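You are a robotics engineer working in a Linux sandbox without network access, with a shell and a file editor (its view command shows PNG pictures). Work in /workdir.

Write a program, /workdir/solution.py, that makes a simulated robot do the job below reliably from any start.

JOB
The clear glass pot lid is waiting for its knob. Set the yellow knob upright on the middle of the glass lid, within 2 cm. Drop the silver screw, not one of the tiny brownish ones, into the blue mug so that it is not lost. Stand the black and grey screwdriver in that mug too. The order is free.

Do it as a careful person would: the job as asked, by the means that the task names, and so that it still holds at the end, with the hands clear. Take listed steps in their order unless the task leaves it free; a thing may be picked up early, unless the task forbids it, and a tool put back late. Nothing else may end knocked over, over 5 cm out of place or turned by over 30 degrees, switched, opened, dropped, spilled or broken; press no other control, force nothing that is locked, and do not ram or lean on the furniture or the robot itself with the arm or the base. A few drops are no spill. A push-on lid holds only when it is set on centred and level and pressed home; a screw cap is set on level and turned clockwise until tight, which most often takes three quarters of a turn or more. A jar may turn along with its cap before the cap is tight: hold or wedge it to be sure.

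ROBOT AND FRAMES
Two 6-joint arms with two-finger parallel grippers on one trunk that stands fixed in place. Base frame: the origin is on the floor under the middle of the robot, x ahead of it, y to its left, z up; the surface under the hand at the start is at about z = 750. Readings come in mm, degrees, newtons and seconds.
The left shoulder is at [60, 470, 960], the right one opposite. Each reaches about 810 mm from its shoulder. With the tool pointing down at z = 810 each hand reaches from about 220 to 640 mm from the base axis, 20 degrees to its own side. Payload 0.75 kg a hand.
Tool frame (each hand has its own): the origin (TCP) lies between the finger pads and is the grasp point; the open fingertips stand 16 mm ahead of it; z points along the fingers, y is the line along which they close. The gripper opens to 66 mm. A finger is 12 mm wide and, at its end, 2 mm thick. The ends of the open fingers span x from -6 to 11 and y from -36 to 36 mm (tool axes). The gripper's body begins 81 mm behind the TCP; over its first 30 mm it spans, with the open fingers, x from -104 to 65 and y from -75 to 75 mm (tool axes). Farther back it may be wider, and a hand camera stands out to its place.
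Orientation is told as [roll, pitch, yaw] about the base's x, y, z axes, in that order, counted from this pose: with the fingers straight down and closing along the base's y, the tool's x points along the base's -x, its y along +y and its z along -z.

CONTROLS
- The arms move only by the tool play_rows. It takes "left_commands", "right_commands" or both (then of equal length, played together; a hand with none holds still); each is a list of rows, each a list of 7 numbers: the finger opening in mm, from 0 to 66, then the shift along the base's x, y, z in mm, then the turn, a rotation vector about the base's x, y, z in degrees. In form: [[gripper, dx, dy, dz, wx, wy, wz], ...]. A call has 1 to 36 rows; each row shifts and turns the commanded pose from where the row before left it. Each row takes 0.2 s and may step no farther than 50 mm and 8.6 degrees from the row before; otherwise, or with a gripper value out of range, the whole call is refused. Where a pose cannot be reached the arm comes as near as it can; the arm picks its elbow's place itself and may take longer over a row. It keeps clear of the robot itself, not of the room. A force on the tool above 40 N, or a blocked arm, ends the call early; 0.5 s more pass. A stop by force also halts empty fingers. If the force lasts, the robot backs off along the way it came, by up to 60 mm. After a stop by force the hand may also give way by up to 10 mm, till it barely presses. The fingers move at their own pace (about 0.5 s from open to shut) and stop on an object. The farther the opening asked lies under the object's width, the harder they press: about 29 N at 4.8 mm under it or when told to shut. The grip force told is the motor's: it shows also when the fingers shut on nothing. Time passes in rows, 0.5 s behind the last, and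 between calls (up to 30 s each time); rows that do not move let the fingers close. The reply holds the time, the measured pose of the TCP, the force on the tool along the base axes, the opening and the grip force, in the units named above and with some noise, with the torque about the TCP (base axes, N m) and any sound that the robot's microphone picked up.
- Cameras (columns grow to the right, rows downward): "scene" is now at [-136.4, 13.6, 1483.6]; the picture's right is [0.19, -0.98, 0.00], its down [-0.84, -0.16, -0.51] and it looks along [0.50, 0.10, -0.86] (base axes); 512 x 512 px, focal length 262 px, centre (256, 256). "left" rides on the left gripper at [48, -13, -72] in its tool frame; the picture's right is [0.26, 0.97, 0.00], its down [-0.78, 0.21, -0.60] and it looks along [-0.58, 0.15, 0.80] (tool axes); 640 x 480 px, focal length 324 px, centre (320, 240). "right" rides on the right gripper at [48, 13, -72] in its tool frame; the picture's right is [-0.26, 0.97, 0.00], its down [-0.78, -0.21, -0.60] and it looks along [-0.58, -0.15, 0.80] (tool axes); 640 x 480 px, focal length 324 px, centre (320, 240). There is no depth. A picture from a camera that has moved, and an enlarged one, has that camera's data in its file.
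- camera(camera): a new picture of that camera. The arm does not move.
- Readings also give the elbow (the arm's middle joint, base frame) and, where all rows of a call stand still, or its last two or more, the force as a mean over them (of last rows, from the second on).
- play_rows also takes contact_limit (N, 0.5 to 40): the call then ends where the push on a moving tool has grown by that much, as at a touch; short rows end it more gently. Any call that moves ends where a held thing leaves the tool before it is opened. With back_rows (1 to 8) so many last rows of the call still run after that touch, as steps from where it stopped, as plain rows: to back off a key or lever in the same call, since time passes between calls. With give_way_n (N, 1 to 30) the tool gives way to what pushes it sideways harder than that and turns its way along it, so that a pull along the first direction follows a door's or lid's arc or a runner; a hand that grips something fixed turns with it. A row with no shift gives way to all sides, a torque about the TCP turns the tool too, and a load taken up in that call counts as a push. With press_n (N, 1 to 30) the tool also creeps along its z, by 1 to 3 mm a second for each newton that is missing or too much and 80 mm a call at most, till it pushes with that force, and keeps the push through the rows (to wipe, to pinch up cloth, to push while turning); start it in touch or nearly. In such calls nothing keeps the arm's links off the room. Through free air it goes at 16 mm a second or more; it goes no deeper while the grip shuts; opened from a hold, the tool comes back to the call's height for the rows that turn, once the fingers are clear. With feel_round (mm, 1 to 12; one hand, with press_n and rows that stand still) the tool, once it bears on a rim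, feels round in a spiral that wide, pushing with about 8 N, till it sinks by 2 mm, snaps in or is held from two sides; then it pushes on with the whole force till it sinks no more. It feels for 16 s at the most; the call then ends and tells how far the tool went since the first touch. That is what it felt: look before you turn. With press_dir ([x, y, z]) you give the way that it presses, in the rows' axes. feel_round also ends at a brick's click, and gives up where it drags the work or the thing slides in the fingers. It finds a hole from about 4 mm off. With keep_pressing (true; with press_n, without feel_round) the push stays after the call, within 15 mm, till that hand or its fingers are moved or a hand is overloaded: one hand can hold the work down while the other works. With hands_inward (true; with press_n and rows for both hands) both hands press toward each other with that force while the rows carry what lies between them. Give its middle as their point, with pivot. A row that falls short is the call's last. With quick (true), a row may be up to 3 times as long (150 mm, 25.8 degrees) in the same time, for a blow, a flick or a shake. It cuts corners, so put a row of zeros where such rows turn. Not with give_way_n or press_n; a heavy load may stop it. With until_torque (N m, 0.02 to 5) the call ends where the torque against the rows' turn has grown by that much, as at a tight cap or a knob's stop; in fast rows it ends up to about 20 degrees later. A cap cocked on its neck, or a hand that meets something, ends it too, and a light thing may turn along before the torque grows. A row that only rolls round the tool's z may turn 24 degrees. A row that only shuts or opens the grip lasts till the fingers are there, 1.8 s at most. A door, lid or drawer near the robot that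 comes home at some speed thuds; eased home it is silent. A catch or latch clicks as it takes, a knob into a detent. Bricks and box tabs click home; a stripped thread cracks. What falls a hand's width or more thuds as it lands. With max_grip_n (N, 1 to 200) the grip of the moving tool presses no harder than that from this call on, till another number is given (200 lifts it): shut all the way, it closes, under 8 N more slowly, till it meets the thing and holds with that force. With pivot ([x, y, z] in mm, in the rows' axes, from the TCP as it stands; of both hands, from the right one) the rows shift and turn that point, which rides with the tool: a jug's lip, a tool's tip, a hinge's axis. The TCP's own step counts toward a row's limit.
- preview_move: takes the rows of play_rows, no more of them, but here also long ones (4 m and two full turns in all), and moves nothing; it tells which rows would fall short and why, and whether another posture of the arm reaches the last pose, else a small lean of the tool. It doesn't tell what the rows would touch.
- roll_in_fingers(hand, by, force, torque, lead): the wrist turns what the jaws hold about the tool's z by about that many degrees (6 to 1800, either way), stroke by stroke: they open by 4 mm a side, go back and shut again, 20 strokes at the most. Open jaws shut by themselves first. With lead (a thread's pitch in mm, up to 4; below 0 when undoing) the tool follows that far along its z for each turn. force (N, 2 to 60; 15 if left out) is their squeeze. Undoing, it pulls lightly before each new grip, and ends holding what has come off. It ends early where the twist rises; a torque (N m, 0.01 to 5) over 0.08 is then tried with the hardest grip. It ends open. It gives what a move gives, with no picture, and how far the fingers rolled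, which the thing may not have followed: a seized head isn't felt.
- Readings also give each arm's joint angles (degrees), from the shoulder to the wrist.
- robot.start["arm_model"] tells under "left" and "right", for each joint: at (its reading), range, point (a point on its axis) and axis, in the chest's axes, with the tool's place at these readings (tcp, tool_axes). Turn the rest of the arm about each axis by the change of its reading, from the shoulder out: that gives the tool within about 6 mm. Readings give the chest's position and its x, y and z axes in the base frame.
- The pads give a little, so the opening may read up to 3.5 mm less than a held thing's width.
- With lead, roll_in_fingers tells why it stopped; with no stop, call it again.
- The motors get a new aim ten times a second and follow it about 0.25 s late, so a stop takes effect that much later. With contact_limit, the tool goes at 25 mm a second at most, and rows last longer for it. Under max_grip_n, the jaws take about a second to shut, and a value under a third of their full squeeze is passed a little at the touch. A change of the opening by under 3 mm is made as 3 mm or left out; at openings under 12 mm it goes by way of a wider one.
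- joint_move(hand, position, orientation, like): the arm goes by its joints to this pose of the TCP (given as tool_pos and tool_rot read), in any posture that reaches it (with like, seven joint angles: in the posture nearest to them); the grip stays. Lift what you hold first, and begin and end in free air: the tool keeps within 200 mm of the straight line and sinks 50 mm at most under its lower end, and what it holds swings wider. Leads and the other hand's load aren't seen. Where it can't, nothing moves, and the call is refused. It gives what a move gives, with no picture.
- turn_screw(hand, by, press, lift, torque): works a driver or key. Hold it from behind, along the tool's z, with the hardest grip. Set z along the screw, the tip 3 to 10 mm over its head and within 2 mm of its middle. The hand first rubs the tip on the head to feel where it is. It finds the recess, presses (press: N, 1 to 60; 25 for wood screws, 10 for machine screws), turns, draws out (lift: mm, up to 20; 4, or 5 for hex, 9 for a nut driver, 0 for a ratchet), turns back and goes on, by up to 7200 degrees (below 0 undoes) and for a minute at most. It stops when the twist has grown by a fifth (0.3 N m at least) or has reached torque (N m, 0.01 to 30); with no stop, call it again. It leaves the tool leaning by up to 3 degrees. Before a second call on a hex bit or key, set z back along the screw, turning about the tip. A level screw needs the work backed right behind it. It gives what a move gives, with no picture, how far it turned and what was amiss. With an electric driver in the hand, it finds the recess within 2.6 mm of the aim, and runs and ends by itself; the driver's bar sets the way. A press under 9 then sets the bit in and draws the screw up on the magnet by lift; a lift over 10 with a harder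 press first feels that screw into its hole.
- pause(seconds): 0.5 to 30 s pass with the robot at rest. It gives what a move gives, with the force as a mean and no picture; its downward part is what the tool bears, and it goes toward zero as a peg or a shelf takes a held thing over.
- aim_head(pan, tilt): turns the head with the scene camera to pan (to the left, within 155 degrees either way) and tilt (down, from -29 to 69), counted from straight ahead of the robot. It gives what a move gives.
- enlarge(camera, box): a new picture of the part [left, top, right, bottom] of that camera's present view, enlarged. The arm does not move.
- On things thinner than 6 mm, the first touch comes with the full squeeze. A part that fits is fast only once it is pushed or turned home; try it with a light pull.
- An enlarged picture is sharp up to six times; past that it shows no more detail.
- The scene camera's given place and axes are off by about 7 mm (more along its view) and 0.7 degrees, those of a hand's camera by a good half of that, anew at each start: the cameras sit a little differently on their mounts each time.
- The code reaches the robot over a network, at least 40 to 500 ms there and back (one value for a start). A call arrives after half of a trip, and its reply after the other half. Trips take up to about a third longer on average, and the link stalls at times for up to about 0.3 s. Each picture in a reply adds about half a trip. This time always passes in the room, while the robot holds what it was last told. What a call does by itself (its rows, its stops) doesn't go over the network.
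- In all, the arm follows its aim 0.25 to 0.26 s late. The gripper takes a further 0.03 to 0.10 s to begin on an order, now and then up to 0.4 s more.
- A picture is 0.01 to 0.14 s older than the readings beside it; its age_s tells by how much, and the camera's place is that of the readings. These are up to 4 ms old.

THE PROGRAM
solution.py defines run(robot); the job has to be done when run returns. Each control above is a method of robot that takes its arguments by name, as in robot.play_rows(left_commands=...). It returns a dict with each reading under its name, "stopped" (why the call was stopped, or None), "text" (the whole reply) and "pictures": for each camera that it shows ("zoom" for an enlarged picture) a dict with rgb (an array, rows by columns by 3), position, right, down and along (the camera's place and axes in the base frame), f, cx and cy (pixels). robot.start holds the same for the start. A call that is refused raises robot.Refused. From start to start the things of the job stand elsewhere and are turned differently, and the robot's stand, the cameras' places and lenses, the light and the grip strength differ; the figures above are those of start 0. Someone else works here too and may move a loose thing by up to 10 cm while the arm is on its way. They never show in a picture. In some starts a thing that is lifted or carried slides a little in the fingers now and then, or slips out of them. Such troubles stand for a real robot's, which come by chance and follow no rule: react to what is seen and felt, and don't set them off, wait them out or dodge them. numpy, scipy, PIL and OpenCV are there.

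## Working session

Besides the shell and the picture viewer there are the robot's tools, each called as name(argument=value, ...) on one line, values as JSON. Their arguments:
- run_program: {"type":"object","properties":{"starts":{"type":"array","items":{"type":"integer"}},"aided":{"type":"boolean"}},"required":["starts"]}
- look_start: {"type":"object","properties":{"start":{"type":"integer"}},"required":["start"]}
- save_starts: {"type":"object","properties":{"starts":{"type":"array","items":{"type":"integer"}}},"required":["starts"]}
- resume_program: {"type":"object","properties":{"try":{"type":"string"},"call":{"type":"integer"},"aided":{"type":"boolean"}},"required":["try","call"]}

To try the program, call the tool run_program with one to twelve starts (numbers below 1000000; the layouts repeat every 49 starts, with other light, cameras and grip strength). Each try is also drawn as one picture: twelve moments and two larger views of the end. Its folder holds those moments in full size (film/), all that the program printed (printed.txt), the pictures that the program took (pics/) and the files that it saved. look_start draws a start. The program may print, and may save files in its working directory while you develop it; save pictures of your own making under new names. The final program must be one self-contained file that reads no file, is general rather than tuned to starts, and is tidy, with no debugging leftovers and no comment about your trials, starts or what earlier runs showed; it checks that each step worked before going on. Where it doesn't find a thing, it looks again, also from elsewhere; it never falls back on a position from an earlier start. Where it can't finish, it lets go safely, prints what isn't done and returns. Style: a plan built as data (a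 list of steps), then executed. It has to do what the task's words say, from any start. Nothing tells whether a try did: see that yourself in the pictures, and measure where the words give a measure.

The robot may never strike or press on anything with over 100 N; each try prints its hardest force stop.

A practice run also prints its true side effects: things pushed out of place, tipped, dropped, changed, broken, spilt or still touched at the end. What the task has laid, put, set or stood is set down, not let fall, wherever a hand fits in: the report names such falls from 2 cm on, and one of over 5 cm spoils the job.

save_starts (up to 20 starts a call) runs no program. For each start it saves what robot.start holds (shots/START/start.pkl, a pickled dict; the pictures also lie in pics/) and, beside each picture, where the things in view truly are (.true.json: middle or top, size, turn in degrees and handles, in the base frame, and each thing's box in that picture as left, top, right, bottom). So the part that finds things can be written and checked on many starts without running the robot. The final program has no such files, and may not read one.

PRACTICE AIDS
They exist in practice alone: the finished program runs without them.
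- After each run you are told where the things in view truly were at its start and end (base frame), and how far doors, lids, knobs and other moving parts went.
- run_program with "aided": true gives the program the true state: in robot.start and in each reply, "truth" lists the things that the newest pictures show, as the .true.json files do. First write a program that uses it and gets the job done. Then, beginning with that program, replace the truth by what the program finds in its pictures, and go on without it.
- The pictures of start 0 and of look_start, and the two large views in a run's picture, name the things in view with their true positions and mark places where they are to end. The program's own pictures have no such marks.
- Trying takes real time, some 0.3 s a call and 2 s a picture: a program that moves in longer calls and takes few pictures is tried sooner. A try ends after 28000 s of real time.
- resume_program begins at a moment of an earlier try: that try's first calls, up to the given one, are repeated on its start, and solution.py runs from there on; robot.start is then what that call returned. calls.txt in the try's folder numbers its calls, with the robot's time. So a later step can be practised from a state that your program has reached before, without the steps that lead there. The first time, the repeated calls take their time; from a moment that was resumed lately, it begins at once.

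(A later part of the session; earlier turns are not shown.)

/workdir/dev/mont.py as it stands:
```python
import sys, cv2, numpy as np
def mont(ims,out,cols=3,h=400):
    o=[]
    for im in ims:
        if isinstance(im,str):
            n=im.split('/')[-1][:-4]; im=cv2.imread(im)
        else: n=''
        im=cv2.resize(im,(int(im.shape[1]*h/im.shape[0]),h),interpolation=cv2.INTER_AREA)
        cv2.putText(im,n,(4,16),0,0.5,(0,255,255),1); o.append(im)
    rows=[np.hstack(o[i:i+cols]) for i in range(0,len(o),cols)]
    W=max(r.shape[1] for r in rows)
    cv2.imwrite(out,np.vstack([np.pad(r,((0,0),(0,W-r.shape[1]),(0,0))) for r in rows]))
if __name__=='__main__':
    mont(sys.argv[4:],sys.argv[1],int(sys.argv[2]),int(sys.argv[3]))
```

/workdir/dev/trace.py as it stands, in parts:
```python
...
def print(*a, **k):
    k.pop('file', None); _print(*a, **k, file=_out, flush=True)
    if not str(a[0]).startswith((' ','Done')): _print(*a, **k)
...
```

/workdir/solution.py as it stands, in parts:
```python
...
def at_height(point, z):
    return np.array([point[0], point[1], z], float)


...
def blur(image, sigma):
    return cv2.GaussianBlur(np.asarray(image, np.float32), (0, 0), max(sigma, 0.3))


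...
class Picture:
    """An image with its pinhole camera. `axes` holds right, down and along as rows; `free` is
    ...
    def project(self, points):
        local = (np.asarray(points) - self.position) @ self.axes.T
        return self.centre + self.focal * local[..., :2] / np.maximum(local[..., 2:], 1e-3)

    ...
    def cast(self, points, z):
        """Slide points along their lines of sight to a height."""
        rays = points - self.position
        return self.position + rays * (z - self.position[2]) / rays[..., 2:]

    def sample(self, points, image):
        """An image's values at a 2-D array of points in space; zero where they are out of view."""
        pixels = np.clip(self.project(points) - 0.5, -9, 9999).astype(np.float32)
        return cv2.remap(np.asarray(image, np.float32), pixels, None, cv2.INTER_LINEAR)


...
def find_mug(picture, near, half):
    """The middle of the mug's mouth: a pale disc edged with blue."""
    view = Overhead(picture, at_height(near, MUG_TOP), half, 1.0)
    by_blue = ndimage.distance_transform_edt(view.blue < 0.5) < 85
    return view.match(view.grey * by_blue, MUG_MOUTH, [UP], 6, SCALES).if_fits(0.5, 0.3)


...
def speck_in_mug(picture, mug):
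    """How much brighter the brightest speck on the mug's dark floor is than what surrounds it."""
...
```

```bash
cd /workdir && sed -n 940,1400p solution.py
```

```text
                if self.load:
                    self.put_back(as_last_resort=attempt > 2)
                for arm in self.arms:
                    if arm.grip == 0:
                        arm.set_grip(min(arm.width + 14, WIDE))
                self.survey()
                self.ready = True
                return


def along_fingers(point, rot, height):
    """Slide a point the way that the fingers run, to a height."""
    return point + rot[:, 2] * (height - point[2]) / rot[2, 2]


def standing_height(rot, opening):
    """The TCP's height at which the lowest corner of the open fingertips stands on the bench."""
    return TABLE + opening / 2 * abs(rot[2, 1]) + 5 * abs(rot[2, 0]) - (rot @ PINCH)[2]


def look_from(point, rot, height):
    """The TCP's place at a height from which a point lies ahead of the fingers, well in the camera's view."""
    behind = along_fingers(point, rot, height)
    return at_height(behind + 0.15 * np.linalg.norm(behind - point) * rot[:, 0], height)


def descent(arm, pos, rot, hover):
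    """The postures on the way down to a pose, or None unless all leave the wrist some play."""
    postures = []
    for point in (look_from(pos, rot, hover), look_from(pos, rot, (hover + 2 * pos[2]) / 3), pos):
        joints = arm.chain.posture(point, rot)
        if joints is None or abs(joints[5]) > 166 or joints[4] < 15:
            return None
        postures.append(joints)
    return postures


def pinching(point, rot):
    """The TCP's place that puts the middle of the fingertips at a point."""
    return point - rot @ PINCH


def leaning(angles):
    return (angles[1] / 10) ** 2 + 2 * (angles[2] / 10) ** 2


def chosen(choice, what):
    """The angles of a choice that must have succeeded."""
    if not choice:
        raise Trouble(f"the {what} is out of reach")
    return choice[1]


# ---------------------------------------------------------------- the knob

KNOB_CARRY = TABLE + 72
KNOB_PINCH = 7.0       # height of the fingertips over the knob's foot
KNOB_TILT = 10         # how far from level the knob may be as it is set down


def knob_foot(point, lid):
    """The height of what the knob stands on: the bench or the lid's dome."""
    return TABLE + (LID_TOP - TABLE) * max(0.0, 1 - (flat_distance(point, lid.point) / 80) ** 2)


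def over_lid(job, arm, lid, room, pitches, held_pitch, slack):
    """How the hand can come down on the lid, leaning as nearly as it did when it took the knob."""
    pos = at_height(lid.point, LID_TOP + KNOB_PINCH + TIP)

    def cost(angles):
        return ((angles[1] - held_pitch) / 5) ** 2 + room.crowding(pos, tool_frame(*angles), 36)

    return chosen(job.choose(arm, pos, product(YAWS, pitches, [0]), cost, slack, KNOB_CARRY + 25), "lid")


def opening_for(knob, angles):
    """The fingers may close askew to the ridge, which then turns between them but needs more room."""
    return 30 + abs(wrapped(2 * (angles[0] - bearing(knob.axis)))) / 8


def knob_grasp(job, arm, knob, room, lid_pitch, slack):
    """A hold on the ridge that clears what is around, with about the lean that the lid needs.

    Close to the robot's deck the hand may have to lean backward, and come to the lid turned round."""
    point = knob.point + (KNOB_PINCH - 3) * UP

    def cost(angles):
        rot, opening = tool_frame(*angles), opening_for(knob, angles)
        mismatch = max(lid_pitch - angles[1], 0) / 3
        crowding = room.crowding(pinching(point, rot), rot, opening + 6)
        return leaning(angles) + ((opening - 30) / 4) ** 2 + mismatch ** 2 + crowding

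    yaws = [bearing(knob.axis) + turned + off for turned in (0, 180) for off in range(-45, 46, 15)]
    pitches = [pitch for pitch in range(-30, lid_pitch + 21, 5) if abs(pitch) >= lid_pitch - KNOB_TILT]
    return chosen(job.choose(arm, point + TIP * UP, product(yaws, pitches, [-10, 0, 10]), cost, slack), "knob")


def pick_knob(job):
    lid, surveyed = job.locate(find_lid, "lid"), job.locate(find_knob, "knob")
    foot = knob_foot(job.picture.cast(surveyed.point, LID_TOP - 5), lid)
    surveyed.point = job.picture.cast(surveyed.point, foot + 3)
    room = job.room((surveyed.point, 45), (lid.point, 92))
    arm, finder = job.nearest_arm(lid.point), partial(find_knob, foot=foot)
    lid_pitch = over_lid(job, arm, lid, room, range(0, 41, 5), 0, SURVEYED)[1]
    arm.grip = WIDE
    angles = knob_grasp(job, arm, surveyed, room, lid_pitch, SURVEYED)
    knob = job.home_in(arm, finder, "knob", surveyed, angles, [TRAVEL])
    room.align(surveyed, knob)
    angles = knob_grasp(job, arm, knob, room, lid_pitch, SEEN)
    knob = job.home_in(arm, finder, "knob", knob, angles, [foot + 120, foot + 62])
    rot, arm.grip = tool_frame(*angles), opening_for(knob, angles)
    pos = pinching(at_height(knob.point, foot + KNOB_PINCH + 15 * abs(rot[2, 1])), rot)
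    arm.go(pos + 24 * UP, rot, within=2)
    arm.go(pos + 11 * UP, rot, pace=10, within=2)
    arm.touch_down(36)
    arm.go(arm.pos + 2.5 * UP, rot)
    job.take(arm, "knob", replace(knob, point=at_height(knob.point, foot)), lid, (6, 22), angles, KNOB_CARRY)


def set_knob(job):
    arm, surveyed, pitch = job.load.arm, job.load.target, job.load.angles[1]
    room, pitches = job.room((surveyed.point, 92)), range(pitch - KNOB_TILT, pitch + KNOB_TILT + 1, 5)
    finder, lid = partial(find_lid, scales=(0.98, 1.0, 1.02)), surveyed
    for slack in (SURVEYED, SEEN):
        angles = over_lid(job, arm, lid, room, pitches, pitch, slack)
        before, lid = lid, job.home_in(arm, finder, "lid", lid, angles, [KNOB_CARRY + 4], aside=-20)
        room.align(before, lid)
    rot = tool_frame(*angles)
    job.lay_down(at_height(lid.point, LID_TOP) - rot @ job.load.offset, rot)


def knob_is_set(job):
    lid = find_lid(job.picture, BENCH, BENCH_HALF)
    knob = lid and find_knob(job.picture, lid.point, 80, LID_TOP)
    return bool(knob) and knob.score > 0.6 and flat_distance(knob.point, lid.point) < 13


# ---------------------------------------------------------------- the screw

SCREW_OPENING, SCREW_STRADDLE = 28.0, 19.0
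SCREW_SQUEEZE = 7.5         # a hard pinch that is a little off can flick the screw away
SCREW_LOOK = TRAVEL - 15
RELAY_CARRY = TABLE + 70
INTO_MUG = MUG_TOP - 38     # height of the fingertips when the screw is let go


def over_mug(job, arm, mug, slack):
    """How the hand can dip into the mug. It leans, so that the screw lands on its side."""
    pos = at_height(mug.point, MUG_TOP - 10)
    return job.choose(arm, pos, product(YAWS, [14, 20, 26], [0]), leaning, slack, MUG_TOP + 90)


def screw_grasp(job, arm, screw, room, slack):
    """A lying screw is pinched across its axis, a standing one from any side."""
    lying = abs(screw.axis[2]) < 0.7
    yaws = [bearing(screw.axis) + turned + off for turned in (0, 180) for off in (-12, 0, 12)] if lying else YAWS
    point = at_height(screw.point, TABLE)

    def cost(angles):
        rot = tool_frame(*angles)
        askew = (wrapped(2 * (angles[0] - bearing(screw.axis))) / 24) ** 2 + abs(angles[2]) if lying else 0
        return leaning(angles) + askew + room.crowding(pinching(point, rot), rot, SCREW_OPENING)

    choices = product(yaws, [-20, -10, 0, 8, 16, 24], [-14, -7, 0, 7, 14])
    return job.choose(arm, point + TIP * UP, choices, cost, slack)


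def straddle_screw(job, arm, screw, follower, rot):
    """Stand the fingertips on the bench, close on either side of the screw's head.

    Each touch tells how high the bench lies by the arm's readings, and so what the picture means."""
    def astride(screw, rot, height):
        seat = PINCH[0] - 4 * rot[2, 0] * (abs(screw.axis[2]) < 0.7)
        return along_fingers(screw.point + 0.6 * screw.axis - seat * rot[:, 0], rot, height)

    def look(bench_error):
        picture = job.eyes.hand(arm)
        seen = follower(replace(picture, position=picture.position - bench_error * UP), screw.point)
        if not seen:
            raise Trouble("the screw is not between the fingers")
        return seen

    arm.go(astride(screw, rot, standing_height(rot, arm.grip)) + 22 * UP, rot, pace=12, within=2)
    screw = look(0)
    goal, hover, bench_error = astride(screw, rot, standing_height(rot, arm.grip)), 10, np.inf
    for opening, tolerance in zip([SCREW_OPENING] + 5 * [SCREW_STRADDLE], [0, 1.8, 2.0, 2.3, 2.6, 3.0]):
        arm.go(goal + hover * UP, rot, pace=10, within=1.5)
        if opening != arm.grip:
            arm.set_grip(opening)
        arm.touch_down(36)
        felt = arm.pos[2] - standing_height(arm.rot, arm.width)
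        on_bench = felt < bench_error + 2.5
        bench_error = felt if on_bench else bench_error
        screw = look(bench_error)
        miss = at_height(astride(screw, arm.rot, arm.pos[2] - felt) - arm.pos, 0)
        if on_bench and np.linalg.norm(miss) < tolerance:
            return replace(screw, point=screw.point + bench_error * UP)
        if opening == SCREW_STRADDLE and abs(miss @ rot[:, 1]) > 7:
            raise Trouble("the screw has got under a finger")
        goal, hover = at_height(goal, arm.pos[2]) + 0.8 * miss, 6
        arm.go(arm.pos + hover * UP, rot, pace=10)
    raise Trouble("the fingers would not settle around the screw")


def pinch_screw(job, arm, surveyed, angles, room, mug, carried_at):
    """Home in on the screw, feel for the bench around it, and pinch it by the head."""
    arm.grip = WIDE
    try:
        screw = job.home_in(arm, find_screw_closely, "screw", surveyed, angles, [SCREW_LOOK])
    except Gone:
        job.doubted_spots.append(surveyed.point)
        raise
    room.align(surveyed, screw)
    angles = chosen(screw_grasp(job, arm, screw, room, SEEN), "screw")
    rot, follower, arm.grip = tool_frame(*angles), ScrewFollower(), SCREW_OPENING
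    screw = job.home_in(arm, find_screw_closely, "screw", screw, angles, [SCREW_LOOK], aside=15)
    screw = job.home_in(arm, follower, "screw", screw, angles, [TABLE + 95, TABLE + 55], aside=12)
    screw = straddle_screw(job, arm, screw, follower, rot)
    arm.bear_down()
    job.take(arm, "screw", screw, mug, (1.5, 17), angles, carried_at, squeeze=SCREW_SQUEEZE)


def relay_spot(giver, taker, room):
    """A roomy place nearby, with a clear way there, that both hands reach with upright fingers."""
    def cost(spot):
        beside, above = room.clearance(spot + np.array([[0, 0, -TIP], [0, 0, 70]]))
        on_the_way = room.clearance(np.linspace(giver.pos, at_height(spot, RELAY_CARRY), 12))
        crowding = 4 * ramp(beside, 55, 15) ** 2 + 2 * ramp(above, 120, 50) ** 2 + ramp(on_the_way, 60, 20).sum()
        stretch = sum(ramp(flat_distance(spot, arm.chain.shoulder), limit, limit + 40) ** 2
                      for arm, limit in ((giver, 570), (taker, 535)))
        return crowding + 2 * stretch + flat_distance(spot, giver.pos) / 600

    return min((np.array([x, y, TABLE + TIP]) for x in range(240, 460, 20) for y in range(-100, 101, 20)), key=cost)


def relay_screw(job, giver, taker, room):
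    """Lay the screw down where the other hand can take it."""
    spot = relay_spot(giver, taker, room)

    def cost(angles):
        return leaning(angles) + room.crowding(spot, tool_frame(*angles), 30)

    rot = tool_frame(*chosen(job.choose(giver, spot, product(YAWS, [0, 8, 16], [0]), cost, SEEN), "other hand"))
    giver.travel(at_height(spot, RELAY_CARRY), rot)
    job.lay_down(spot + 2 * UP, rot)
    job.survey()


def pick_screw(job):
    """Take the screw with a hand that reaches the mug; the other hand brings it nearer if need be."""
    for _ in range(4):
        mug = job.locate(find_mug, "mug")
        takers = [arm for arm in job.arms if over_mug(job, arm, mug, SURVEYED)]
        if not takers:
            raise Trouble("the mug is out of reach")
        screw = job.locate(partial(find_screw, doubted=job.doubted_spots), "silver screw", find_screw_closely)
        room = job.room((screw.point, 14))
        grasps = {arm: grasp for arm in job.arms if (grasp := screw_grasp(job, arm, screw, room, SURVEYED))}
        if not grasps:
            job.doubted_spots.append(screw.point)
            continue
        arm = min(grasps, key=lambda arm: grasps[arm][0] + 25 * (arm not in takers))
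        pinch_screw(job, arm, screw, grasps[arm][1], room, mug, SCREW_LOOK if arm in takers else RELAY_CARRY)
        if arm in takers:
            return
        relay_screw(job, arm, takers[0], room)
    raise Trouble("the screw could not be brought within reach of the mug")


def drop_screw(job):
    arm, mug = job.load.arm, job.load.target
    for slack, height in ((SURVEYED, MUG_TOP + 90), (SEEN, MUG_TOP + 45)):
        angles = chosen(over_mug(job, arm, mug, slack), "mug")
        mug = job.home_in(arm, find_mug, "mug", mug, angles, [height])
    rot = tool_frame(*angles)
    along = rot[:, 2] / -rot[2, 2]
    outside = pinching(mug.point - 16 * along, rot)
    arm.go(outside, rot, within=3)
    arm.go(pinching(mug.point + (MUG_TOP - INTO_MUG) * along, rot), rot, pace=12)
    job.release(arm.width + 9)
    arm.go(outside, rot, pace=15)


def views_into(job, mug):
    """Pictures of the mug's floor from a hand, from one side after another, each with the mug as it shows there."""
    arm = job.nearest_arm(mug.point)
    arm.grip, azimuth = WIDE, bearing(mug.point - arm.chain.shoulder)
    for yaw in azimuth + np.array([0, 70, 140, -70, -140]):
        frames = [tool_frame(yaw, pitch) for pitch in (-15, -25, -35)]
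        poses = [(at_height(mug.point - rot @ CAMERA, MUG_TOP + 50), rot) for rot in frames]
        pose = next((pose for pose in poses if arm.chain.posture(*pose) is not None), None)
        if pose:
            arm.travel(*pose)
            picture = job.eyes.hand(arm)
            if seen := find_mug(picture, mug.point, 100):
                mug = seen
                yield picture, mug


def screw_is_in_mug(job):
    return any(speck_in_mug(*view) > 0.14 for view in views_into(job, job.locate(find_mug, "mug")))


# ---------------------------------------------------------------- the screwdriver

DRIVER_LEAN = 8.0
DRIVER_CARRY = TABLE + 235      # even a handle that sags in the fingers clears the mug from here
DRIVER_REACH = 620, 750         # how far from a shoulder the mug may stand: with ease, and at the most


def driver_grasp(job, arm, driver, room, slack):
    """The handle lies on the camera's side of the fingers, and they lean toward it where they can.

    A wrist that is twisted far round may not be able to turn the screwdriver upright afterwards."""
    point = at_height(driver.point, TABLE + 3)
    azimuth = bearing(point - arm.chain.shoulder)

    def cost(angles):
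        rot = tool_frame(*angles)
        askew = (angles[0] - bearing(driver.axis)) / 4
        twist = 25 * ramp(abs(wrapped(angles[0] - azimuth)), 100, 170)
        return leaning(np.add(angles, [0, 20, 0])) + askew ** 2 + twist + room.crowding(pinching(point, rot), rot, 30)

    choices = product(bearing(driver.axis) + np.array([-14, 0, 14]), range(-20, 11, 5), range(-30, 31, 10))
    return job.choose(arm, point + TIP * UP, choices, cost, slack)


def pick_driver(job):
    mug, surveyed = job.locate(find_mug, "mug"), job.locate(find_driver, "screwdriver")
    room = job.room(*[(surveyed.point + along * surveyed.axis, 12) for along in range(-24, 80, 12)])
    stretch = {arm: ramp(flat_distance(arm.chain.shoulder, mug.point), *DRIVER_REACH) for arm in job.arms}
    grasps = {arm: grasp for arm in job.arms
              if stretch[arm] < 1 and (grasp := driver_grasp(job, arm, surveyed, room, SURVEYED))}
    if not grasps:
        raise Trouble("no hand reaches both the screwdriver and the mug")
    arm = min(grasps, key=lambda arm: grasps[arm][0] + 30 * stretch[arm])
    arm.grip = WIDE
    driver = job.home_in(arm, find_driver, "screwdriver", surveyed, grasps[arm][1], [TRAVEL])
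    if driver.axis @ surveyed.axis < np.cos(np.radians(20)):
        raise Trouble("the screwdriver has been turned")
    room.align(surveyed, driver)
    angles = chosen(driver_grasp(job, arm, driver, room, SEEN), "screwdriver")
    rot, arm.grip = tool_frame(*angles), 30
    driver = job.home_in(arm, find_driver, "screwdriver", driver, angles, [TABLE + 120, TABLE + 62])
    pos = along_fingers(driver.point - PINCH[0] * rot[:, 0], rot, standing_height(rot, arm.grip))
    arm.go(pos + 22 * UP, rot, within=3)
    arm.go(pos + 9 * UP, rot, pace=10, within=2)
    arm.touch_down(36)
    arm.bear_down()
    job.take(arm, "screwdriver", driver, mug, (1.5, 12), angles, DRIVER_CARRY)


def upright_frame(job, arm, hover):
    """The hand's yaw and frame that hold the screwdriver handle down, leaning a little away from the hand.

    The hand comes from the side: that keeps its wrist from straightening and the head camera's view free."""
    azimuth, view = bearing(hover - arm.chain.shoulder), bearing(hover - job.picture.position)
    options = []
    for yaw in azimuth + np.arange(-60, 61, 10):
        rot = tool_frame(yaw, 90 - DRIVER_LEAN + job.load.angles[1])
        track = [arm.joints]
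        for pos in (hover, at_height(hover, MUG_FLOOR + BUTT), hover - 80 * rot[:, 2]):
            leg = track and arm.chain.line(track[-1], pos, rot, 30)
            track = leg and track + leg
        if track and all(map(arm.chain.allows, track)):
            straightest = min(abs(joints[4]) for joints in track)
            cost = 8 * ramp(straightest, 35, 10) ** 2 + ((abs(wrapped(yaw - view)) - 80) / 25) ** 2
            options.append((cost + ((yaw - azimuth) / 60) ** 2, yaw, rot))
    if not options:
        raise Trouble("the hand cannot turn the screwdriver upright over the mug")
    return min(options)[1:]


def stand_driver(job):
    arm, mug, load = job.load.arm, job.load.target, job.load
    axis = tool_frame(*load.angles).T @ heading(load.angles[0])
    hover = at_height(mug.point, MUG_TOP + BUTT + 28)
    yaw, rot = upright_frame(job, arm, hover)
    wanted = turn(DRIVER_LEAN * heading(yaw + 90)) @ UP
    arm.go(hover - rot @ load.offset + BUTT * at_height(wanted, 0), rot, pace=22)
    for _ in range(6):
        job.check_load()
        picture = job.eyes.head(mug.point + 75 * UP, 90)
        grip = arm.pos + arm.rot @ load.offset
        driver = find_held_driver(picture, job.picture, grip, arm.rot @ axis, arm.rot[:, 1])
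        mug = find_mug(picture, mug.point, 150)
        if not driver or not mug:
            raise Trouble("the screwdriver and the mug are not both in view")
        butt = driver.point - BUTT * driver.axis
        miss = at_height(mug.point - 4 * heading(yaw), MUG_TOP + 28) - butt
        swing = np.degrees(np.cross(driver.axis, wanted) @ rot[:, 1])
        if flat_distance(miss, [0, 0]) < 5 and abs(swing) < 9:
            break
        righting = turn(swing * (abs(swing) >= 9) * rot[:, 1])
        held, rot = arm.pos - butt, righting @ rot
        arm.go(butt + miss + righting @ held, rot, within=2.5)
    else:
        raise Trouble("the screwdriver would not line up with the mug")
    resting = arm.pos + (MUG_FLOOR - butt[2]) * UP + at_height(miss, 0)
    arm.go(at_height(resting, arm.pos[2] - 45), rot, pace=10)
    arm.go(resting + 24 * UP, rot, pace=12, within=3)
    job.check_load()
    arm.touch_down(56)
    job.release(36)
    arm.go(arm.pos - 60 * rot[:, 2], pace=10)
    arm.go(at_height(arm.pos - 30 * rot[:, 2], TABLE + 280))


def driver_stands(job):
    """The screwdriver is gone from the bench, and its handle shows in the mug's mouth."""
    return change_in_mouth(job.first_picture, job.picture) > 0.11 and not find_driver(job.picture, BENCH, BENCH_HALF)


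# ---------------------------------------------------------------- the plan

@dataclass
class Step:
    goal: str
    pick: callable
    place: callable
    is_done: callable


KNOB_STEP = Step("the knob stands on the middle of the lid", pick_knob, set_knob, knob_is_set)
PLAN = [
    KNOB_STEP,
    Step("the silver screw is in the mug", pick_screw, drop_screw, screw_is_in_mug),
    Step("the screwdriver stands in the mug", pick_driver, stand_driver, driver_stands),
]
ATTEMPTS = 7


def carry_out(job, step):
    """Try a step until a fresh look shows that it is done."""
    picked = done = False
    for _ in range(ATTEMPTS):
        if done or not job.ready:
            break
        with job.allowing_setbacks():
            step.pick(job)
            picked = True
            step.place(job)
        job.start_afresh()
        with job.allowing_setbacks():
            done = picked and job.ready and step.is_done(job)
        if job.ready and not all(arm.parked for arm in job.arms):
            job.start_afresh()
    return done


def run(robot):
    job = Job(robot)
    job.start_afresh()
    done = {step.goal: carry_out(job, step) for step in PLAN}
    if job.ready and not knob_is_set(job):
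        done[KNOB_STEP.goal] = carry_out(job, KNOB_STEP)
    for goal, reached in done.items():
        print(("Done: " if reached else "NOT done: ") + goal)
```

```bash
cd /workdir && cat dev/inmug.py; ls runs/045_start290; grep -n "camera" runs/045_start290/calls.txt | sed -n 1,80p; ls runs/045_start290/pics | sed -n 1,200p | tr '\n' ' '
```

```text
import sys,glob,json; sys.path.insert(0,'/workdir/dev')
from mont import mont
import cv2,numpy as np
ims=[]
for run in sys.argv[1:]:
    fs=sorted(glob.glob(f'/workdir/runs/{run}/pics/*.png'),key=lambda f:int(f.split('/')[-1].split('_')[0]))
    kinds=['z' if 'zoom' in f else 'h' for f in fs]
    # a hand picture from high over the mug, last of its group before a survey
    c=[]
    for i,f in enumerate(fs[:-1]):
        if kinds[i]=='h' and kinds[i+1]=='z':
            j=json.load(open(f[:-4]+'.json'))
            if j['along'][2]<-0.9 and j['position'][1]<30 and j['position'][2]>925: c.append(f)
    for f in c[-1:]:
        im=np.uint8(np.clip(cv2.imread(f)[:300,150:490]*1.5,0,255)); cv2.putText(im,run[9:]+' '+f.split('/')[-1][:-4],(4,292),0,.6,(0,255,255),2); ims.append(im)
mont(ims,'/workdir/view/a.png',min(len(ims),5),300)
calls.txt
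film
film.png
pics
printed.txt
solution.py
2:2 1.6 s camera
9:9 17.2 s camera
11:11 20.7 s camera
13:13 23.7 s camera
15:15 26.7 s camera
17:17 29.9 s camera
19:19 32.7 s camera
23:23 39.9 s camera
25:25 43.5 s camera
27:27 46.4 s camera
38:38 58.4 s camera
41:41 61.2 s camera
43:43 63.5 s camera
66:66 99.0 s camera
69:69 101.5 s camera
98:98 142.3 s camera
101:101 145.2 s camera
103:103 147.7 s camera
105:105 150.2 s camera
107:107 152.7 s camera
118:118 168.0 s camera
130:130 184.8 s camera
141:141 200.3 s camera
151:151 214.1 s camera
160:160 229.8 s camera
163:163 233.0 s camera
178:178 261.7 s camera
180:180 266.4 s camera
183:183 277.7 s camera
185:185 282.8 s camera
197:197 299.8 s camera
199:199 303.4 s camera
201:201 306.6 s camera
203:203 309.7 s camera
205:205 312.9 s camera
207:207 315.7 s camera
209:209 318.7 s camera
211:211 322.0 s camera
213:213 325.0 s camera
215:215 328.7 s camera
219:219 337.9 s camera
221:221 341.6 s camera
223:223 344.6 s camera
225:225 347.6 s camera
227:227 350.9 s camera
229:229 353.8 s camera
231:231 356.9 s camera
233:233 360.4 s camera
235:235 363.4 s camera
237:237 367.0 s camera
247:247 384.6 s camera
249:249 389.3 s camera
252:252 400.3 s camera
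264:264 419.1 s camera
267:267 422.0 s camera
269:269 424.6 s camera
000_left.json 000_left.png 000_right.json 000_right.png 000_scene.json 000_scene.png 002_scene.json 002_scene.png 011_left.json 011_left.png 014_left.json 014_left.png 016_left.json 016_left.png 019_left.json 019_left.png 021_left.json 021_left.png 024_left.json 024_left.png 029_right.json 029_right.png 031_right.json 031_right.png 034_right.json 034_right.png 037_zoom.json 037_zoom.png 038_zoom.json 038_zoom.png 039_zoom.json 039_zoom.png 040_zoom.json 040_zoom.png 041_zoom.json 041_zoom.png 042_zoom.json 042_zoom.png 047_left.json 047_left.png 050_left.json 050_left.png 053_left.json 053_left.png 082_left.json 082_left.png 085_left.json 085_left.png 107_zoom.json 107_zoom.png 108_zoom.json 108_zoom.png 110_zoom.json 110_zoom.png 111_zoom.json 111_zoom.png 112_zoom.json 112_zoom.png 113_zoom.json 113_zoom.png 120_left.json 120_left.png 123_left.json 123_left.png 125_left.json 125_left.png 128_left.json 128_left.png 130_left.json 130_left.png 143_left.json 143_left.png 156_left.json 156_left.png 169_left.json 169_left.png 180_left.json 180_left.png 190_left.json 190_left.png 194_left.json 194_left.png 203_zoom.json 203_zoom.png 204_zoom.json 204_zoom.png 205_zoom.json 205_zoom.png 206_zoom.json 206_zoom.png 207_zoom.json 207_zoom.png 208_zoom.json 208_zoom.png 211_right.json 211_right.png 213_right.json 213_right.png 217_right.json 217_right.png 219_right.json 219_right.png 223_zoom.json 223_zoom.png 224_zoom.json 224_zoom.png 225_zoom.json 225_zoom.png 226_zoom.json 226_zoom.png 227_zoom.json 227_zoom.png 228_zoom.json 228_zoom.png 232_left.json 232_left.png 234_left.json 234_left.png 236_left.json 236_left.png 239_left.json 239_left.png 241_left.json 241_left.png 243_left.json 243_left.png 245_left.json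 245_left.png 247_left.json 247_left.png 249_left.json 249_left.png 252_left.json 252_left.png 256_right.json 256_right.png 258_right.json 258_right.png 260_right.json 260_right.png 263_right.json 263_right.png 265_right.json 265_right.png 267_right.json 267_right.png 269_right.json 269_right.png 271_right.json 271_right.png 273_right.json 273_right.png 276_right.json 276_right.png 279_zoom.json 279_zoom.png 280_zoom.json 280_zoom.png 281_zoom.json 281_zoom.png 282_zoom.json 282_zoom.png 283_zoom.json 283_zoom.png 284_zoom.json 284_zoom.png 286_right.json 286_right.png 289_right.json 289_right.png 292_right.json 292_right.png 295_zoom.json 295_zoom.png 296_zoom.json 296_zoom.png 298_zoom.json 298_zoom.png 299_zoom.json 299_zoom.png 300_zoom.json 300_zoom.png 301_zoom.json 301_zoom.png 305_right.json 305_right.png 308_right.json 308_right.png 310_right.json 310_right.png 332_zoom.json 332_zoom.png 334_zoom.json 334_zoom.png 357_zoom.json 357_zoom.png 358_zoom.json 358_zoom.png 359_zoom.json 359_zoom.png 
```

```bash
cd /workdir && cat > dev/chk290.py <<'EOF'
import sys,json; sys.path.insert(0,'/workdir'); sys.path.insert(0,'/workdir/dev')
import numpy as np, cv2
import solution as S
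from mont import mont
run='045_start290'
def load(n):
    j=json.load(open(f'/workdir/runs/{run}/pics/{n}.json'))
    rgb=cv2.imread(f'/workdir/runs/{run}/pics/{n}.png')[...,::-1]
    p=S.Picture(rgb,np.array(j['position']),np.array([j['right'],j['down'],j['along']]),j['f'],np.array([j['cx'],j['cy']]))
    p.free=np.ones(rgb.shape[:2],bool)
    return p
ims=[]
for n in ['211_right','213_right','217_right','219_right','286_right','289_right','292_right']:
    p=load(n)
    guess=S.at_height(p.position,S.MUG_TOP)
    m=S.find_mug(p,guess,100)
    s=S.speck_in_mug(p,m) if m else None
    print(n,p.position.round(),m and (m.point.round(),round(m.score,2)),s)
    im=np.uint8(np.clip(p.rgb[:360,120:520,::-1]*1.6,0,255)).copy(); cv2.putText(im,f'{n} {s and round(s,3)}',(4,350),0,.6,(0,255,255),2); ims.append(im)
mont(ims,'/workdir/view/a.png',4,400)
EOF
python3 dev/chk290.py
```

```text
211_right [398. -52. 981.] None None
213_right [411. -58. 976.] None None
217_right [414. -33. 974.] (array([327., -84., 845.]), 0.2) 0.5333211421966553
219_right [332. -89. 979.] None None
286_right [398. -52. 982.] None None
289_right [412. -57. 976.] None None
292_right [415. -33. 976.] (array([327., -85., 845.]), 0.2) 0.8867733478546143
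```

View /workdir/view/a.png

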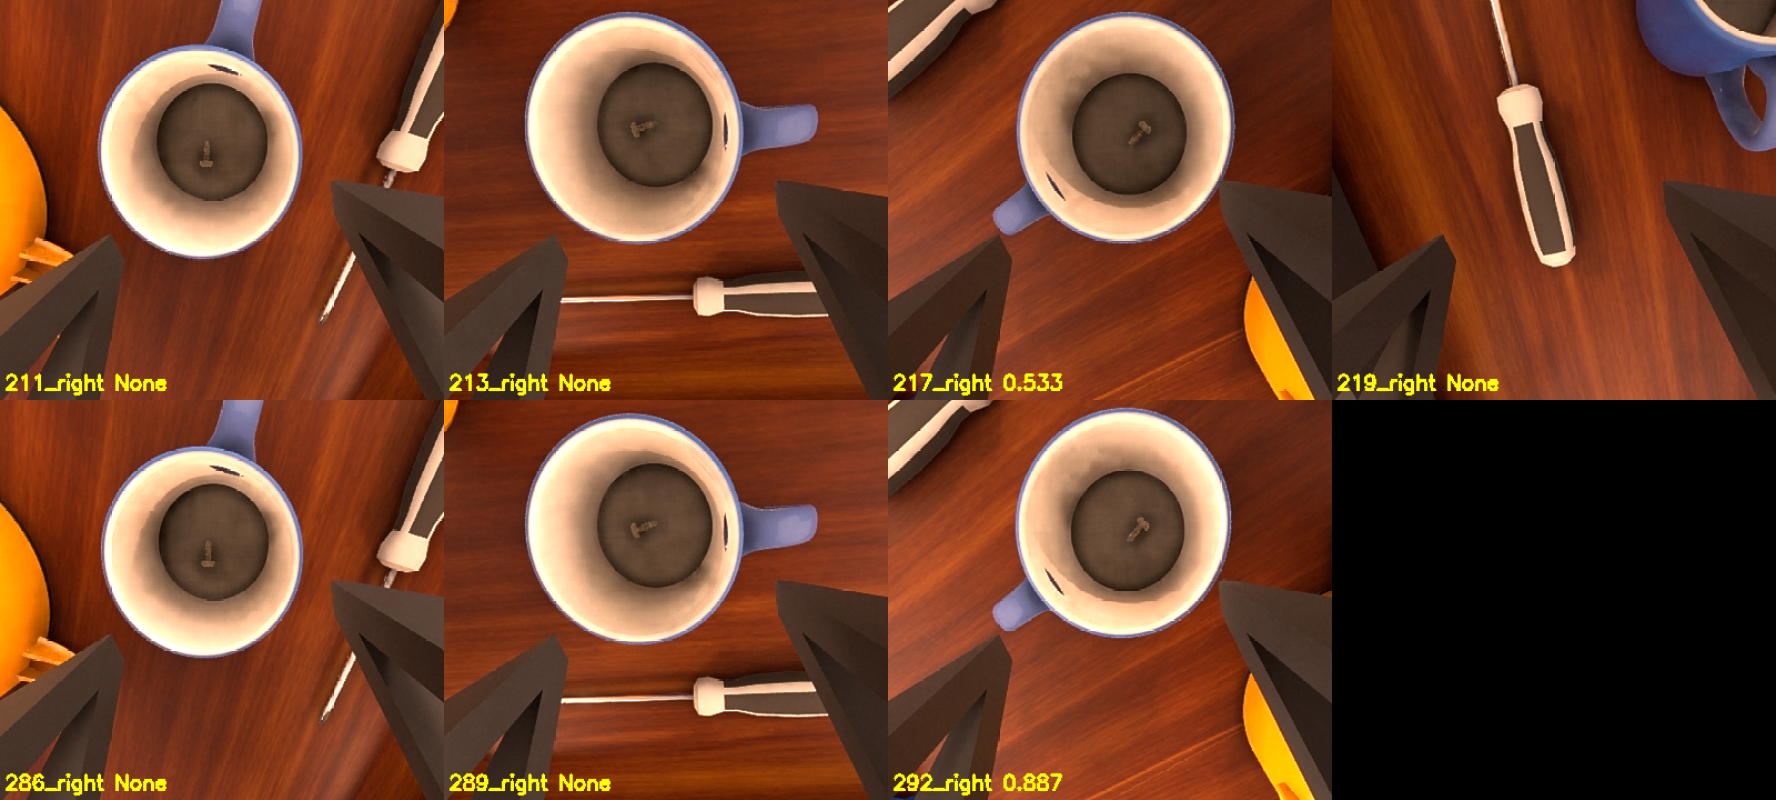

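```bash
cd /workdir && ls dev shots | head -150; cat mk.sh; cat > dev/chk290b.py <<'EOF'
import sys,json; sys.path.insert(0,'/workdir'); sys.path.insert(0,'/workdir/dev')
import numpy as np, cv2
run='045_start290'
for n,pts in [('211_right',dict(handle=(355,20),rim=(221,150),inner=(240,150),wood=(200,300),floor=(350,130))),('213_right',dict(handle=(455,122),inner=(230,130),wood=(200,260))),('219_right',dict(body=(460,40),wood=(200,260)))]:
    rgb=cv2.imread(f'/workdir/runs/{run}/pics/{n}.png')[...,::-1].astype(float)
    for k,(x,y) in pts.items():
        c=rgb[y-1:y+2,x-1:x+2].mean((0,1)); print(n,k,c.round(),round((c[0]-c[2])/(c[0]+c[2]+8),2))
EOF
python3 dev/chk290b.py
```

```text
dev:
a0.txt
a8.txt
align.py
cal.py
cal2.py
chk290.py
det.pkl
det.py
det2.py
det3.py
det4.py
ed.py
ev1.py
ev2.py
ev3.py
fake.py
fr.py
geo46.py
geo46b.py
geolid.py
inmug.py
kin.py
knob_only.py
lg.py
mont.py
montage.py
ortho.py
probe_knob.py
probe_short.py
probe_width.py
show.py
sum.py
t1.py
trace.py
up.py

shots:
0
1
10
11
12
13
14
15
16
17
18
19
2
20
21
22
23
24
25
26
27
28
29
3
30
31
32
33
34
4
5
6
7
8
9
#!/bin/bash
cd /workdir; cat src/[a-h]_*.py "$@" > solution.py; python3 -m py_compile solution.py && wc -l solution.py
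211_right handle [76. 30. 15.] 0.61
211_right rim [198. 151. 118.] 0.25
211_right inner [139. 104.  79.] 0.26
211_right wood [43. 31. 25.] 0.23
211_right floor [54. 38. 27.] 0.3
213_right handle [68. 28. 18.] 0.54
213_right inner [149. 114.  89.] 0.24
213_right wood [47. 35. 28.] 0.23
219_right body [40. 43. 72.] -0.27
219_right wood [32. 22. 17.] 0.26
```

```bash
cd /workdir && cat > dev/cast.py <<'EOF'
import sys,json,glob,os; sys.path.insert(0,'/workdir'); sys.path.insert(0,'/workdir/dev')
import numpy as np, cv2
import solution as S
def load(f):
    j=json.load(open(f[:-4]+'.json'))
    rgb=cv2.imread(f)[...,::-1]
    p=S.Picture(rgb,np.array(j['position']),np.array([j['right'],j['down'],j['along']]),j['f'],np.array([j['cx'],j['cy']]))
    p.free=np.ones(rgb.shape[:2],bool)
    return p
seen={}
for d in sorted(glob.glob('/workdir/runs/*_start*')):
    n=int(d.split('start')[-1])
    if os.path.exists(d+'/pics/000_left.png') and os.path.exists(d+'/pics/002_scene.png'): seen[n]=d
rows=[]
for n,d in seen.items():
    row=[n]
    for cam in ('left','right'):
        rgb=cv2.imread(f'{d}/pics/000_{cam}.png')[...,::-1].astype(float)
        r,g,b=np.moveaxis(cv2.GaussianBlur(rgb,(0,0),1.5),-1,0)
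        w=(r-b)/(r+b+8)
        # finger patch
        pts=[(190,270),(470,210)] if cam=='right' else [(170,210),(450,270)]
        row+= [np.median(np.concatenate([w[y-6:y+6,x-6:x+6].ravel() for x,y in pts])), np.median(w[w>0.3]) if (w>0.3).sum()>50 else np.nan]
    rgb=cv2.imread(f'{d}/pics/002_scene.png')[...,::-1].astype(float)
    r,g,b=np.moveaxis(cv2.GaussianBlur(rgb,(0,0),1.0),-1,0); w=(r-b)/(r+b+8)
    row+=[np.median(w[150:300,150:360][w[150:300,150:360]>0.3]), np.percentile(w[120:330,100:420],0.1)]
    rows.append(row)
rows=np.array(rows); print(len(rows))
np.set_printoptions(precision=2,suppress=True,linewidth=200)
for q in (0,2,10,50,90,98,100): print(q,np.nanpercentile(rows[:,1:],q,axis=0))
print(rows[np.argsort(-rows[:,3])[:8]]); print(rows[np.argsort(-rows[:,1])[:8]]); print(rows[np.argsort(-rows[:,6])[:8]])
print(rows[np.argsort(rows[:,3])[:5]]); print(rows[np.argsort(rows[:,1])[:5]])
EOF
python3 dev/cast.py; python3 - <<'EOF'
import sys; sys.path.insert(0,'/workdir/dev')
from mont import mont
import cv2
ims=[cv2.imread(f'/workdir/runs/045_start290/pics/000_{c}.png') for c in ('left','right')]+[cv2.imread('/workdir/runs/045_start290/pics/002_scene.png')]
mont(ims,'/workdir/view/a.png',3,480)
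EOF
```

```text
130
0 [-0.05  0.44 -0.07  0.45  0.36 -0.92]
2 [-0.02  0.46 -0.04  0.46  0.5  -0.9 ]
10 [ 0.    0.48  0.01  0.5   0.54 -0.89]
50 [ 0.04  0.51  0.04  0.54  0.58 -0.88]
90 [ 0.09  0.55  0.09  0.58  0.62 -0.87]
98 [ 0.12  0.58  0.14  0.6   0.64 -0.85]
100 [ 0.38  0.62  0.32  0.62  0.64 -0.85]
[[ 44.     0.02   0.51   0.32   0.58   0.63  -0.89]
 [290.     0.02   0.49   0.25   0.61   0.58  -0.85]
 [  5.     0.1    0.54   0.14   0.55   0.6   -0.87]
 [248.     0.08   0.57   0.14   0.6    0.63  -0.87]
 [ 64.     0.04   0.54   0.13   0.58   0.61  -0.89]
 [ 48.     0.07   0.54   0.12   0.59   0.61  -0.88]
 [251.     0.09   0.58   0.12   0.57   0.61  -0.89]
 [ 75.     0.11   0.58   0.12   0.57   0.63  -0.88]]
[[  2.     0.38   0.56   0.09   0.54   0.56  -0.89]
 [  7.     0.32   0.54   0.06   0.53   0.6   -0.88]
 [ 12.     0.12   0.62   0.07   0.57   0.61  -0.88]
 [  8.     0.11   0.57   0.05   0.53   0.62  -0.86]
 [ 75.     0.11   0.58   0.12   0.57   0.63  -0.88]
 [279.     0.11   0.55   0.1    0.54   0.58  -0.85]
 [ 36.     0.11   0.58   0.04   0.56   0.63  -0.88]
 [280.     0.11   0.53   0.04   0.52   0.6   -0.87]]
[[126.     0.02   0.52   0.06   0.55   0.58  -0.85]
 [291.     0.03   0.52  -0.07   0.46   0.57  -0.85]
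 [279.     0.11   0.55   0.1    0.54   0.58  -0.85]
 [290.     0.02   0.49   0.25   0.61   0.58  -0.85]
 [  8.     0.11   0.57   0.05   0.53   0.62  -0.86]
 [261.     0.07   0.55   0.09   0.58   0.64  -0.86]
 [ 95.     0.03   0.51   0.03   0.56   0.58  -0.87]
 [292.     0.01   0.5    0.05   0.52   0.61  -0.87]]
[[291.     0.03   0.52  -0.07   0.46   0.57  -0.85]
 [ 34.     0.03   0.5   -0.05   0.47   0.51  -0.9 ]
 [283.    -0.05   0.45  -0.05   0.45   0.53  -0.88]
 [ 46.     0.     0.51  -0.04   0.46   0.57  -0.89]
 [289.     0.02   0.53  -0.03   0.55   0.6   -0.9 ]]
[[283.    -0.05   0.45  -0.05   0.45   0.53  -0.88]
 [253.    -0.02   0.48   0.06   0.54   0.55  -0.88]
 [ 32.    -0.02   0.47   0.07   0.52   0.53  -0.89]
 [ 21.    -0.02   0.46   0.     0.52   0.58  -0.89]
 [ 63.    -0.     0.49   0.06   0.54   0.58  -0.89]]
```

View /workdir/view/a.png

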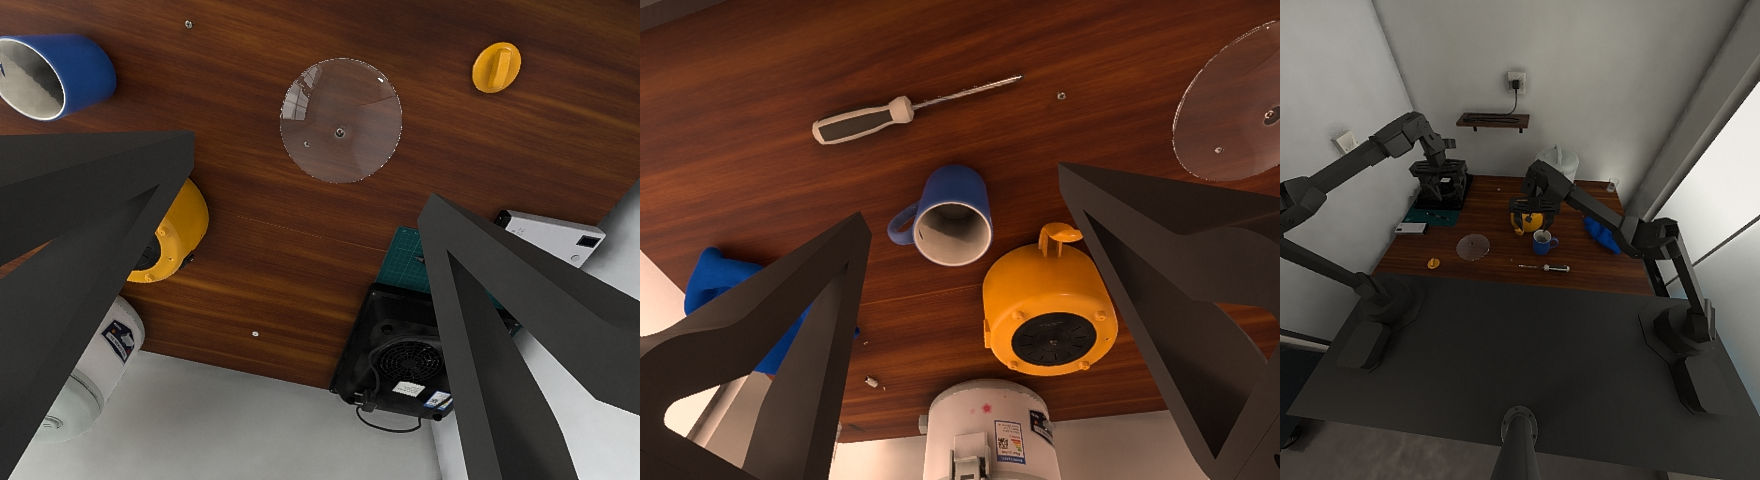

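```bash
cd /workdir && cat > dev/cast2.py <<'EOF'
import sys,json,glob,os; sys.path.insert(0,'/workdir'); sys.path.insert(0,'/workdir/dev')
import numpy as np, cv2
from itertools import product
from mont import mont
import solution as S
def load(f):
    j=json.load(open(f[:-4]+'.json'))
    rgb=cv2.imread(f)[...,::-1]
    p=S.Picture(rgb,np.array(j['position']),np.array([j['right'],j['down'],j['along']]),j['f'],np.array([j['cx'],j['cy']]))
    p.free=np.ones(rgb.shape[:2],bool)
    return p
def local(p,cam):
    s=1 if cam=='left' else -1
    p.position=np.array([48,-13*s,-72.]); p.axes=np.array([[.26*s,.97,0],[-.78,.21*s,-.6],[-.58,.15*s,.8]]); return p
seen={}
for d in sorted(glob.glob('/workdir/runs/*_start*')):
    n=int(d.split('start')[-1])
    if os.path.exists(d+'/pics/000_left.png') and os.path.exists(d+'/pics/002_scene.png'): seen[n]=d
PADS=np.array([[[3,y,z] for z in range(-40,-9,2)] for y in (-33,33)],float)
DECK=np.array([[[x,y,835] for x in range(40,141,10)] for y in range(-200,201,20)],float)
if __name__=='__main__':
  rows=[];ims=[]
  for n,d in seen.items():
    row=[n]
    for cam in ('left','right','scene'):
        p=load(f'{d}/pics/000_{cam}.png' if cam!='scene' else f'{d}/pics/002_scene.png')
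        pts=DECK if cam=='scene' else PADS
        if cam!='scene': local(p,cam)
        c=np.median(p.sample(pts,S.blur(p.rgb,2)).reshape(-1,3),0)
        rgb=S.blur(p.rgb,1.5)
        if cam=='scene': rgb=rgb[150:300,150:360]
        bal=rgb/c*c.mean()
        w=(bal[...,0]-bal[...,2])/(bal[...,0]+bal[...,2]+8)
        m=(w>0.3)&(bal[...,0]<170)
        wood=np.median(rgb[m],0)
        row+=[c.mean(),np.log(c[0]/c[1]),np.log(c[2]/c[1]),np.log(wood[0]/wood[1]),np.log(wood[2]/wood[1])]
        if n in (290,44,2,7) :
            im=p.rgb[...,::-1].copy()
            for q in p.project(pts).reshape(-1,2): cv2.circle(im,tuple(int(v) for v in q),2,(0,255,0),-1)
            ims.append(im)
    rows.append(row)
  rows=np.array(rows); np.save('/workdir/dev/cast.npy',rows)
  np.set_printoptions(precision=2,suppress=True,linewidth=200)
  for q in (0,2,10,50,90,98,100): print(q,np.nanpercentile(rows[:,1:],q,axis=0))
  for k in range(3):
    a=rows[:,1+5*k:6+5*k]
    print('std wood r,b',a[:,3].std(),a[:,4].std(),'after',(a[:,3]-a[:,1]).std(),(a[:,4]-a[:,2]).std())
    o=np.argsort(a[:,1]-a[:,2]); print(np.c_[rows[:,0],a][np.r_[o[:3],o[-3:]]])
  mont(ims,'/workdir/view/a.png',6,260)
EOF
python3 dev/cast2.py
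```

```text
0 [18.67 -0.07 -1.02  0.53 -1.52 18.17 -0.26 -0.83  0.5  -1.93 25.55 -0.32 -0.09  0.38 -1.03]
2 [23.46 -0.03 -0.49  0.57 -0.94 20.65 -0.11 -0.5   0.53 -1.17 27.07 -0.07 -0.08  0.63 -1.  ]
10 [28.23 -0.01 -0.23  0.63 -0.72 25.34 -0.01 -0.19  0.64 -0.89 29.41 -0.03 -0.06  0.68 -0.92]
50 [36.12  0.06 -0.05  0.68 -0.6  41.73  0.05 -0.04  0.69 -0.75 34.17  0.02 -0.01  0.73 -0.8 ]
90 [44.3   0.17  0.01  0.73 -0.52 56.79  0.14  0.01  0.74 -0.61 40.97  0.08  0.04  0.81 -0.66]
98 [52.84  0.41  0.02  0.76 -0.47 63.21  0.43  0.05  0.77 -0.56 45.88  0.1   0.07  0.85 -0.57]
100 [57.49  0.47  0.05  0.78 -0.43 65.26  0.45  0.1   0.9  -0.5  50.51  0.11  0.18  0.86 -0.4 ]
std wood r,b 0.044774723577265085 0.13539149561306413 after 0.08779112000366225 0.08275167771364576
[[283.    52.78  -0.07   0.05   0.53  -0.52]
 [ 32.    28.33  -0.03   0.02   0.62  -0.52]
 [253.    28.96  -0.04   0.     0.6   -0.54]
 [ 57.    31.44   0.37  -0.4    0.69  -0.93]
 [ 74.    42.88   0.17  -0.71   0.55  -1.36]
 [113.    43.76   0.03  -1.02   0.6   -1.52]]
std wood r,b 0.05277199467839931 0.17559793514310382 after 0.10299750776665922 0.1320478170773395
[[ 30.    38.1   -0.26   0.1    0.61  -0.66]
 [405.    47.8   -0.21   0.06   0.63  -0.5 ]
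 [291.    59.52  -0.14   0.07   0.5   -0.58]
 [ 54.    36.44   0.45  -0.49   0.53  -1.73]
 [281.    34.17   0.43  -0.52   0.52  -1.93]
 [249.    36.02   0.21  -0.83   0.73  -1.41]]
std wood r,b 0.06025298386529017 0.10544055909890332 after 0.029660920271361742 0.08706420804108846
[[ 40.    42.69  -0.32   0.18   0.38  -0.4 ]
 [285.    32.66  -0.07   0.1    0.65  -0.68]
 [289.    35.66  -0.08   0.05   0.68  -0.89]
 [247.    35.16   0.1   -0.06   0.83  -0.92]
 [ 36.    33.75   0.09  -0.08   0.82  -0.92]
 [261.    29.9    0.11  -0.06   0.85  -1.02]]
```

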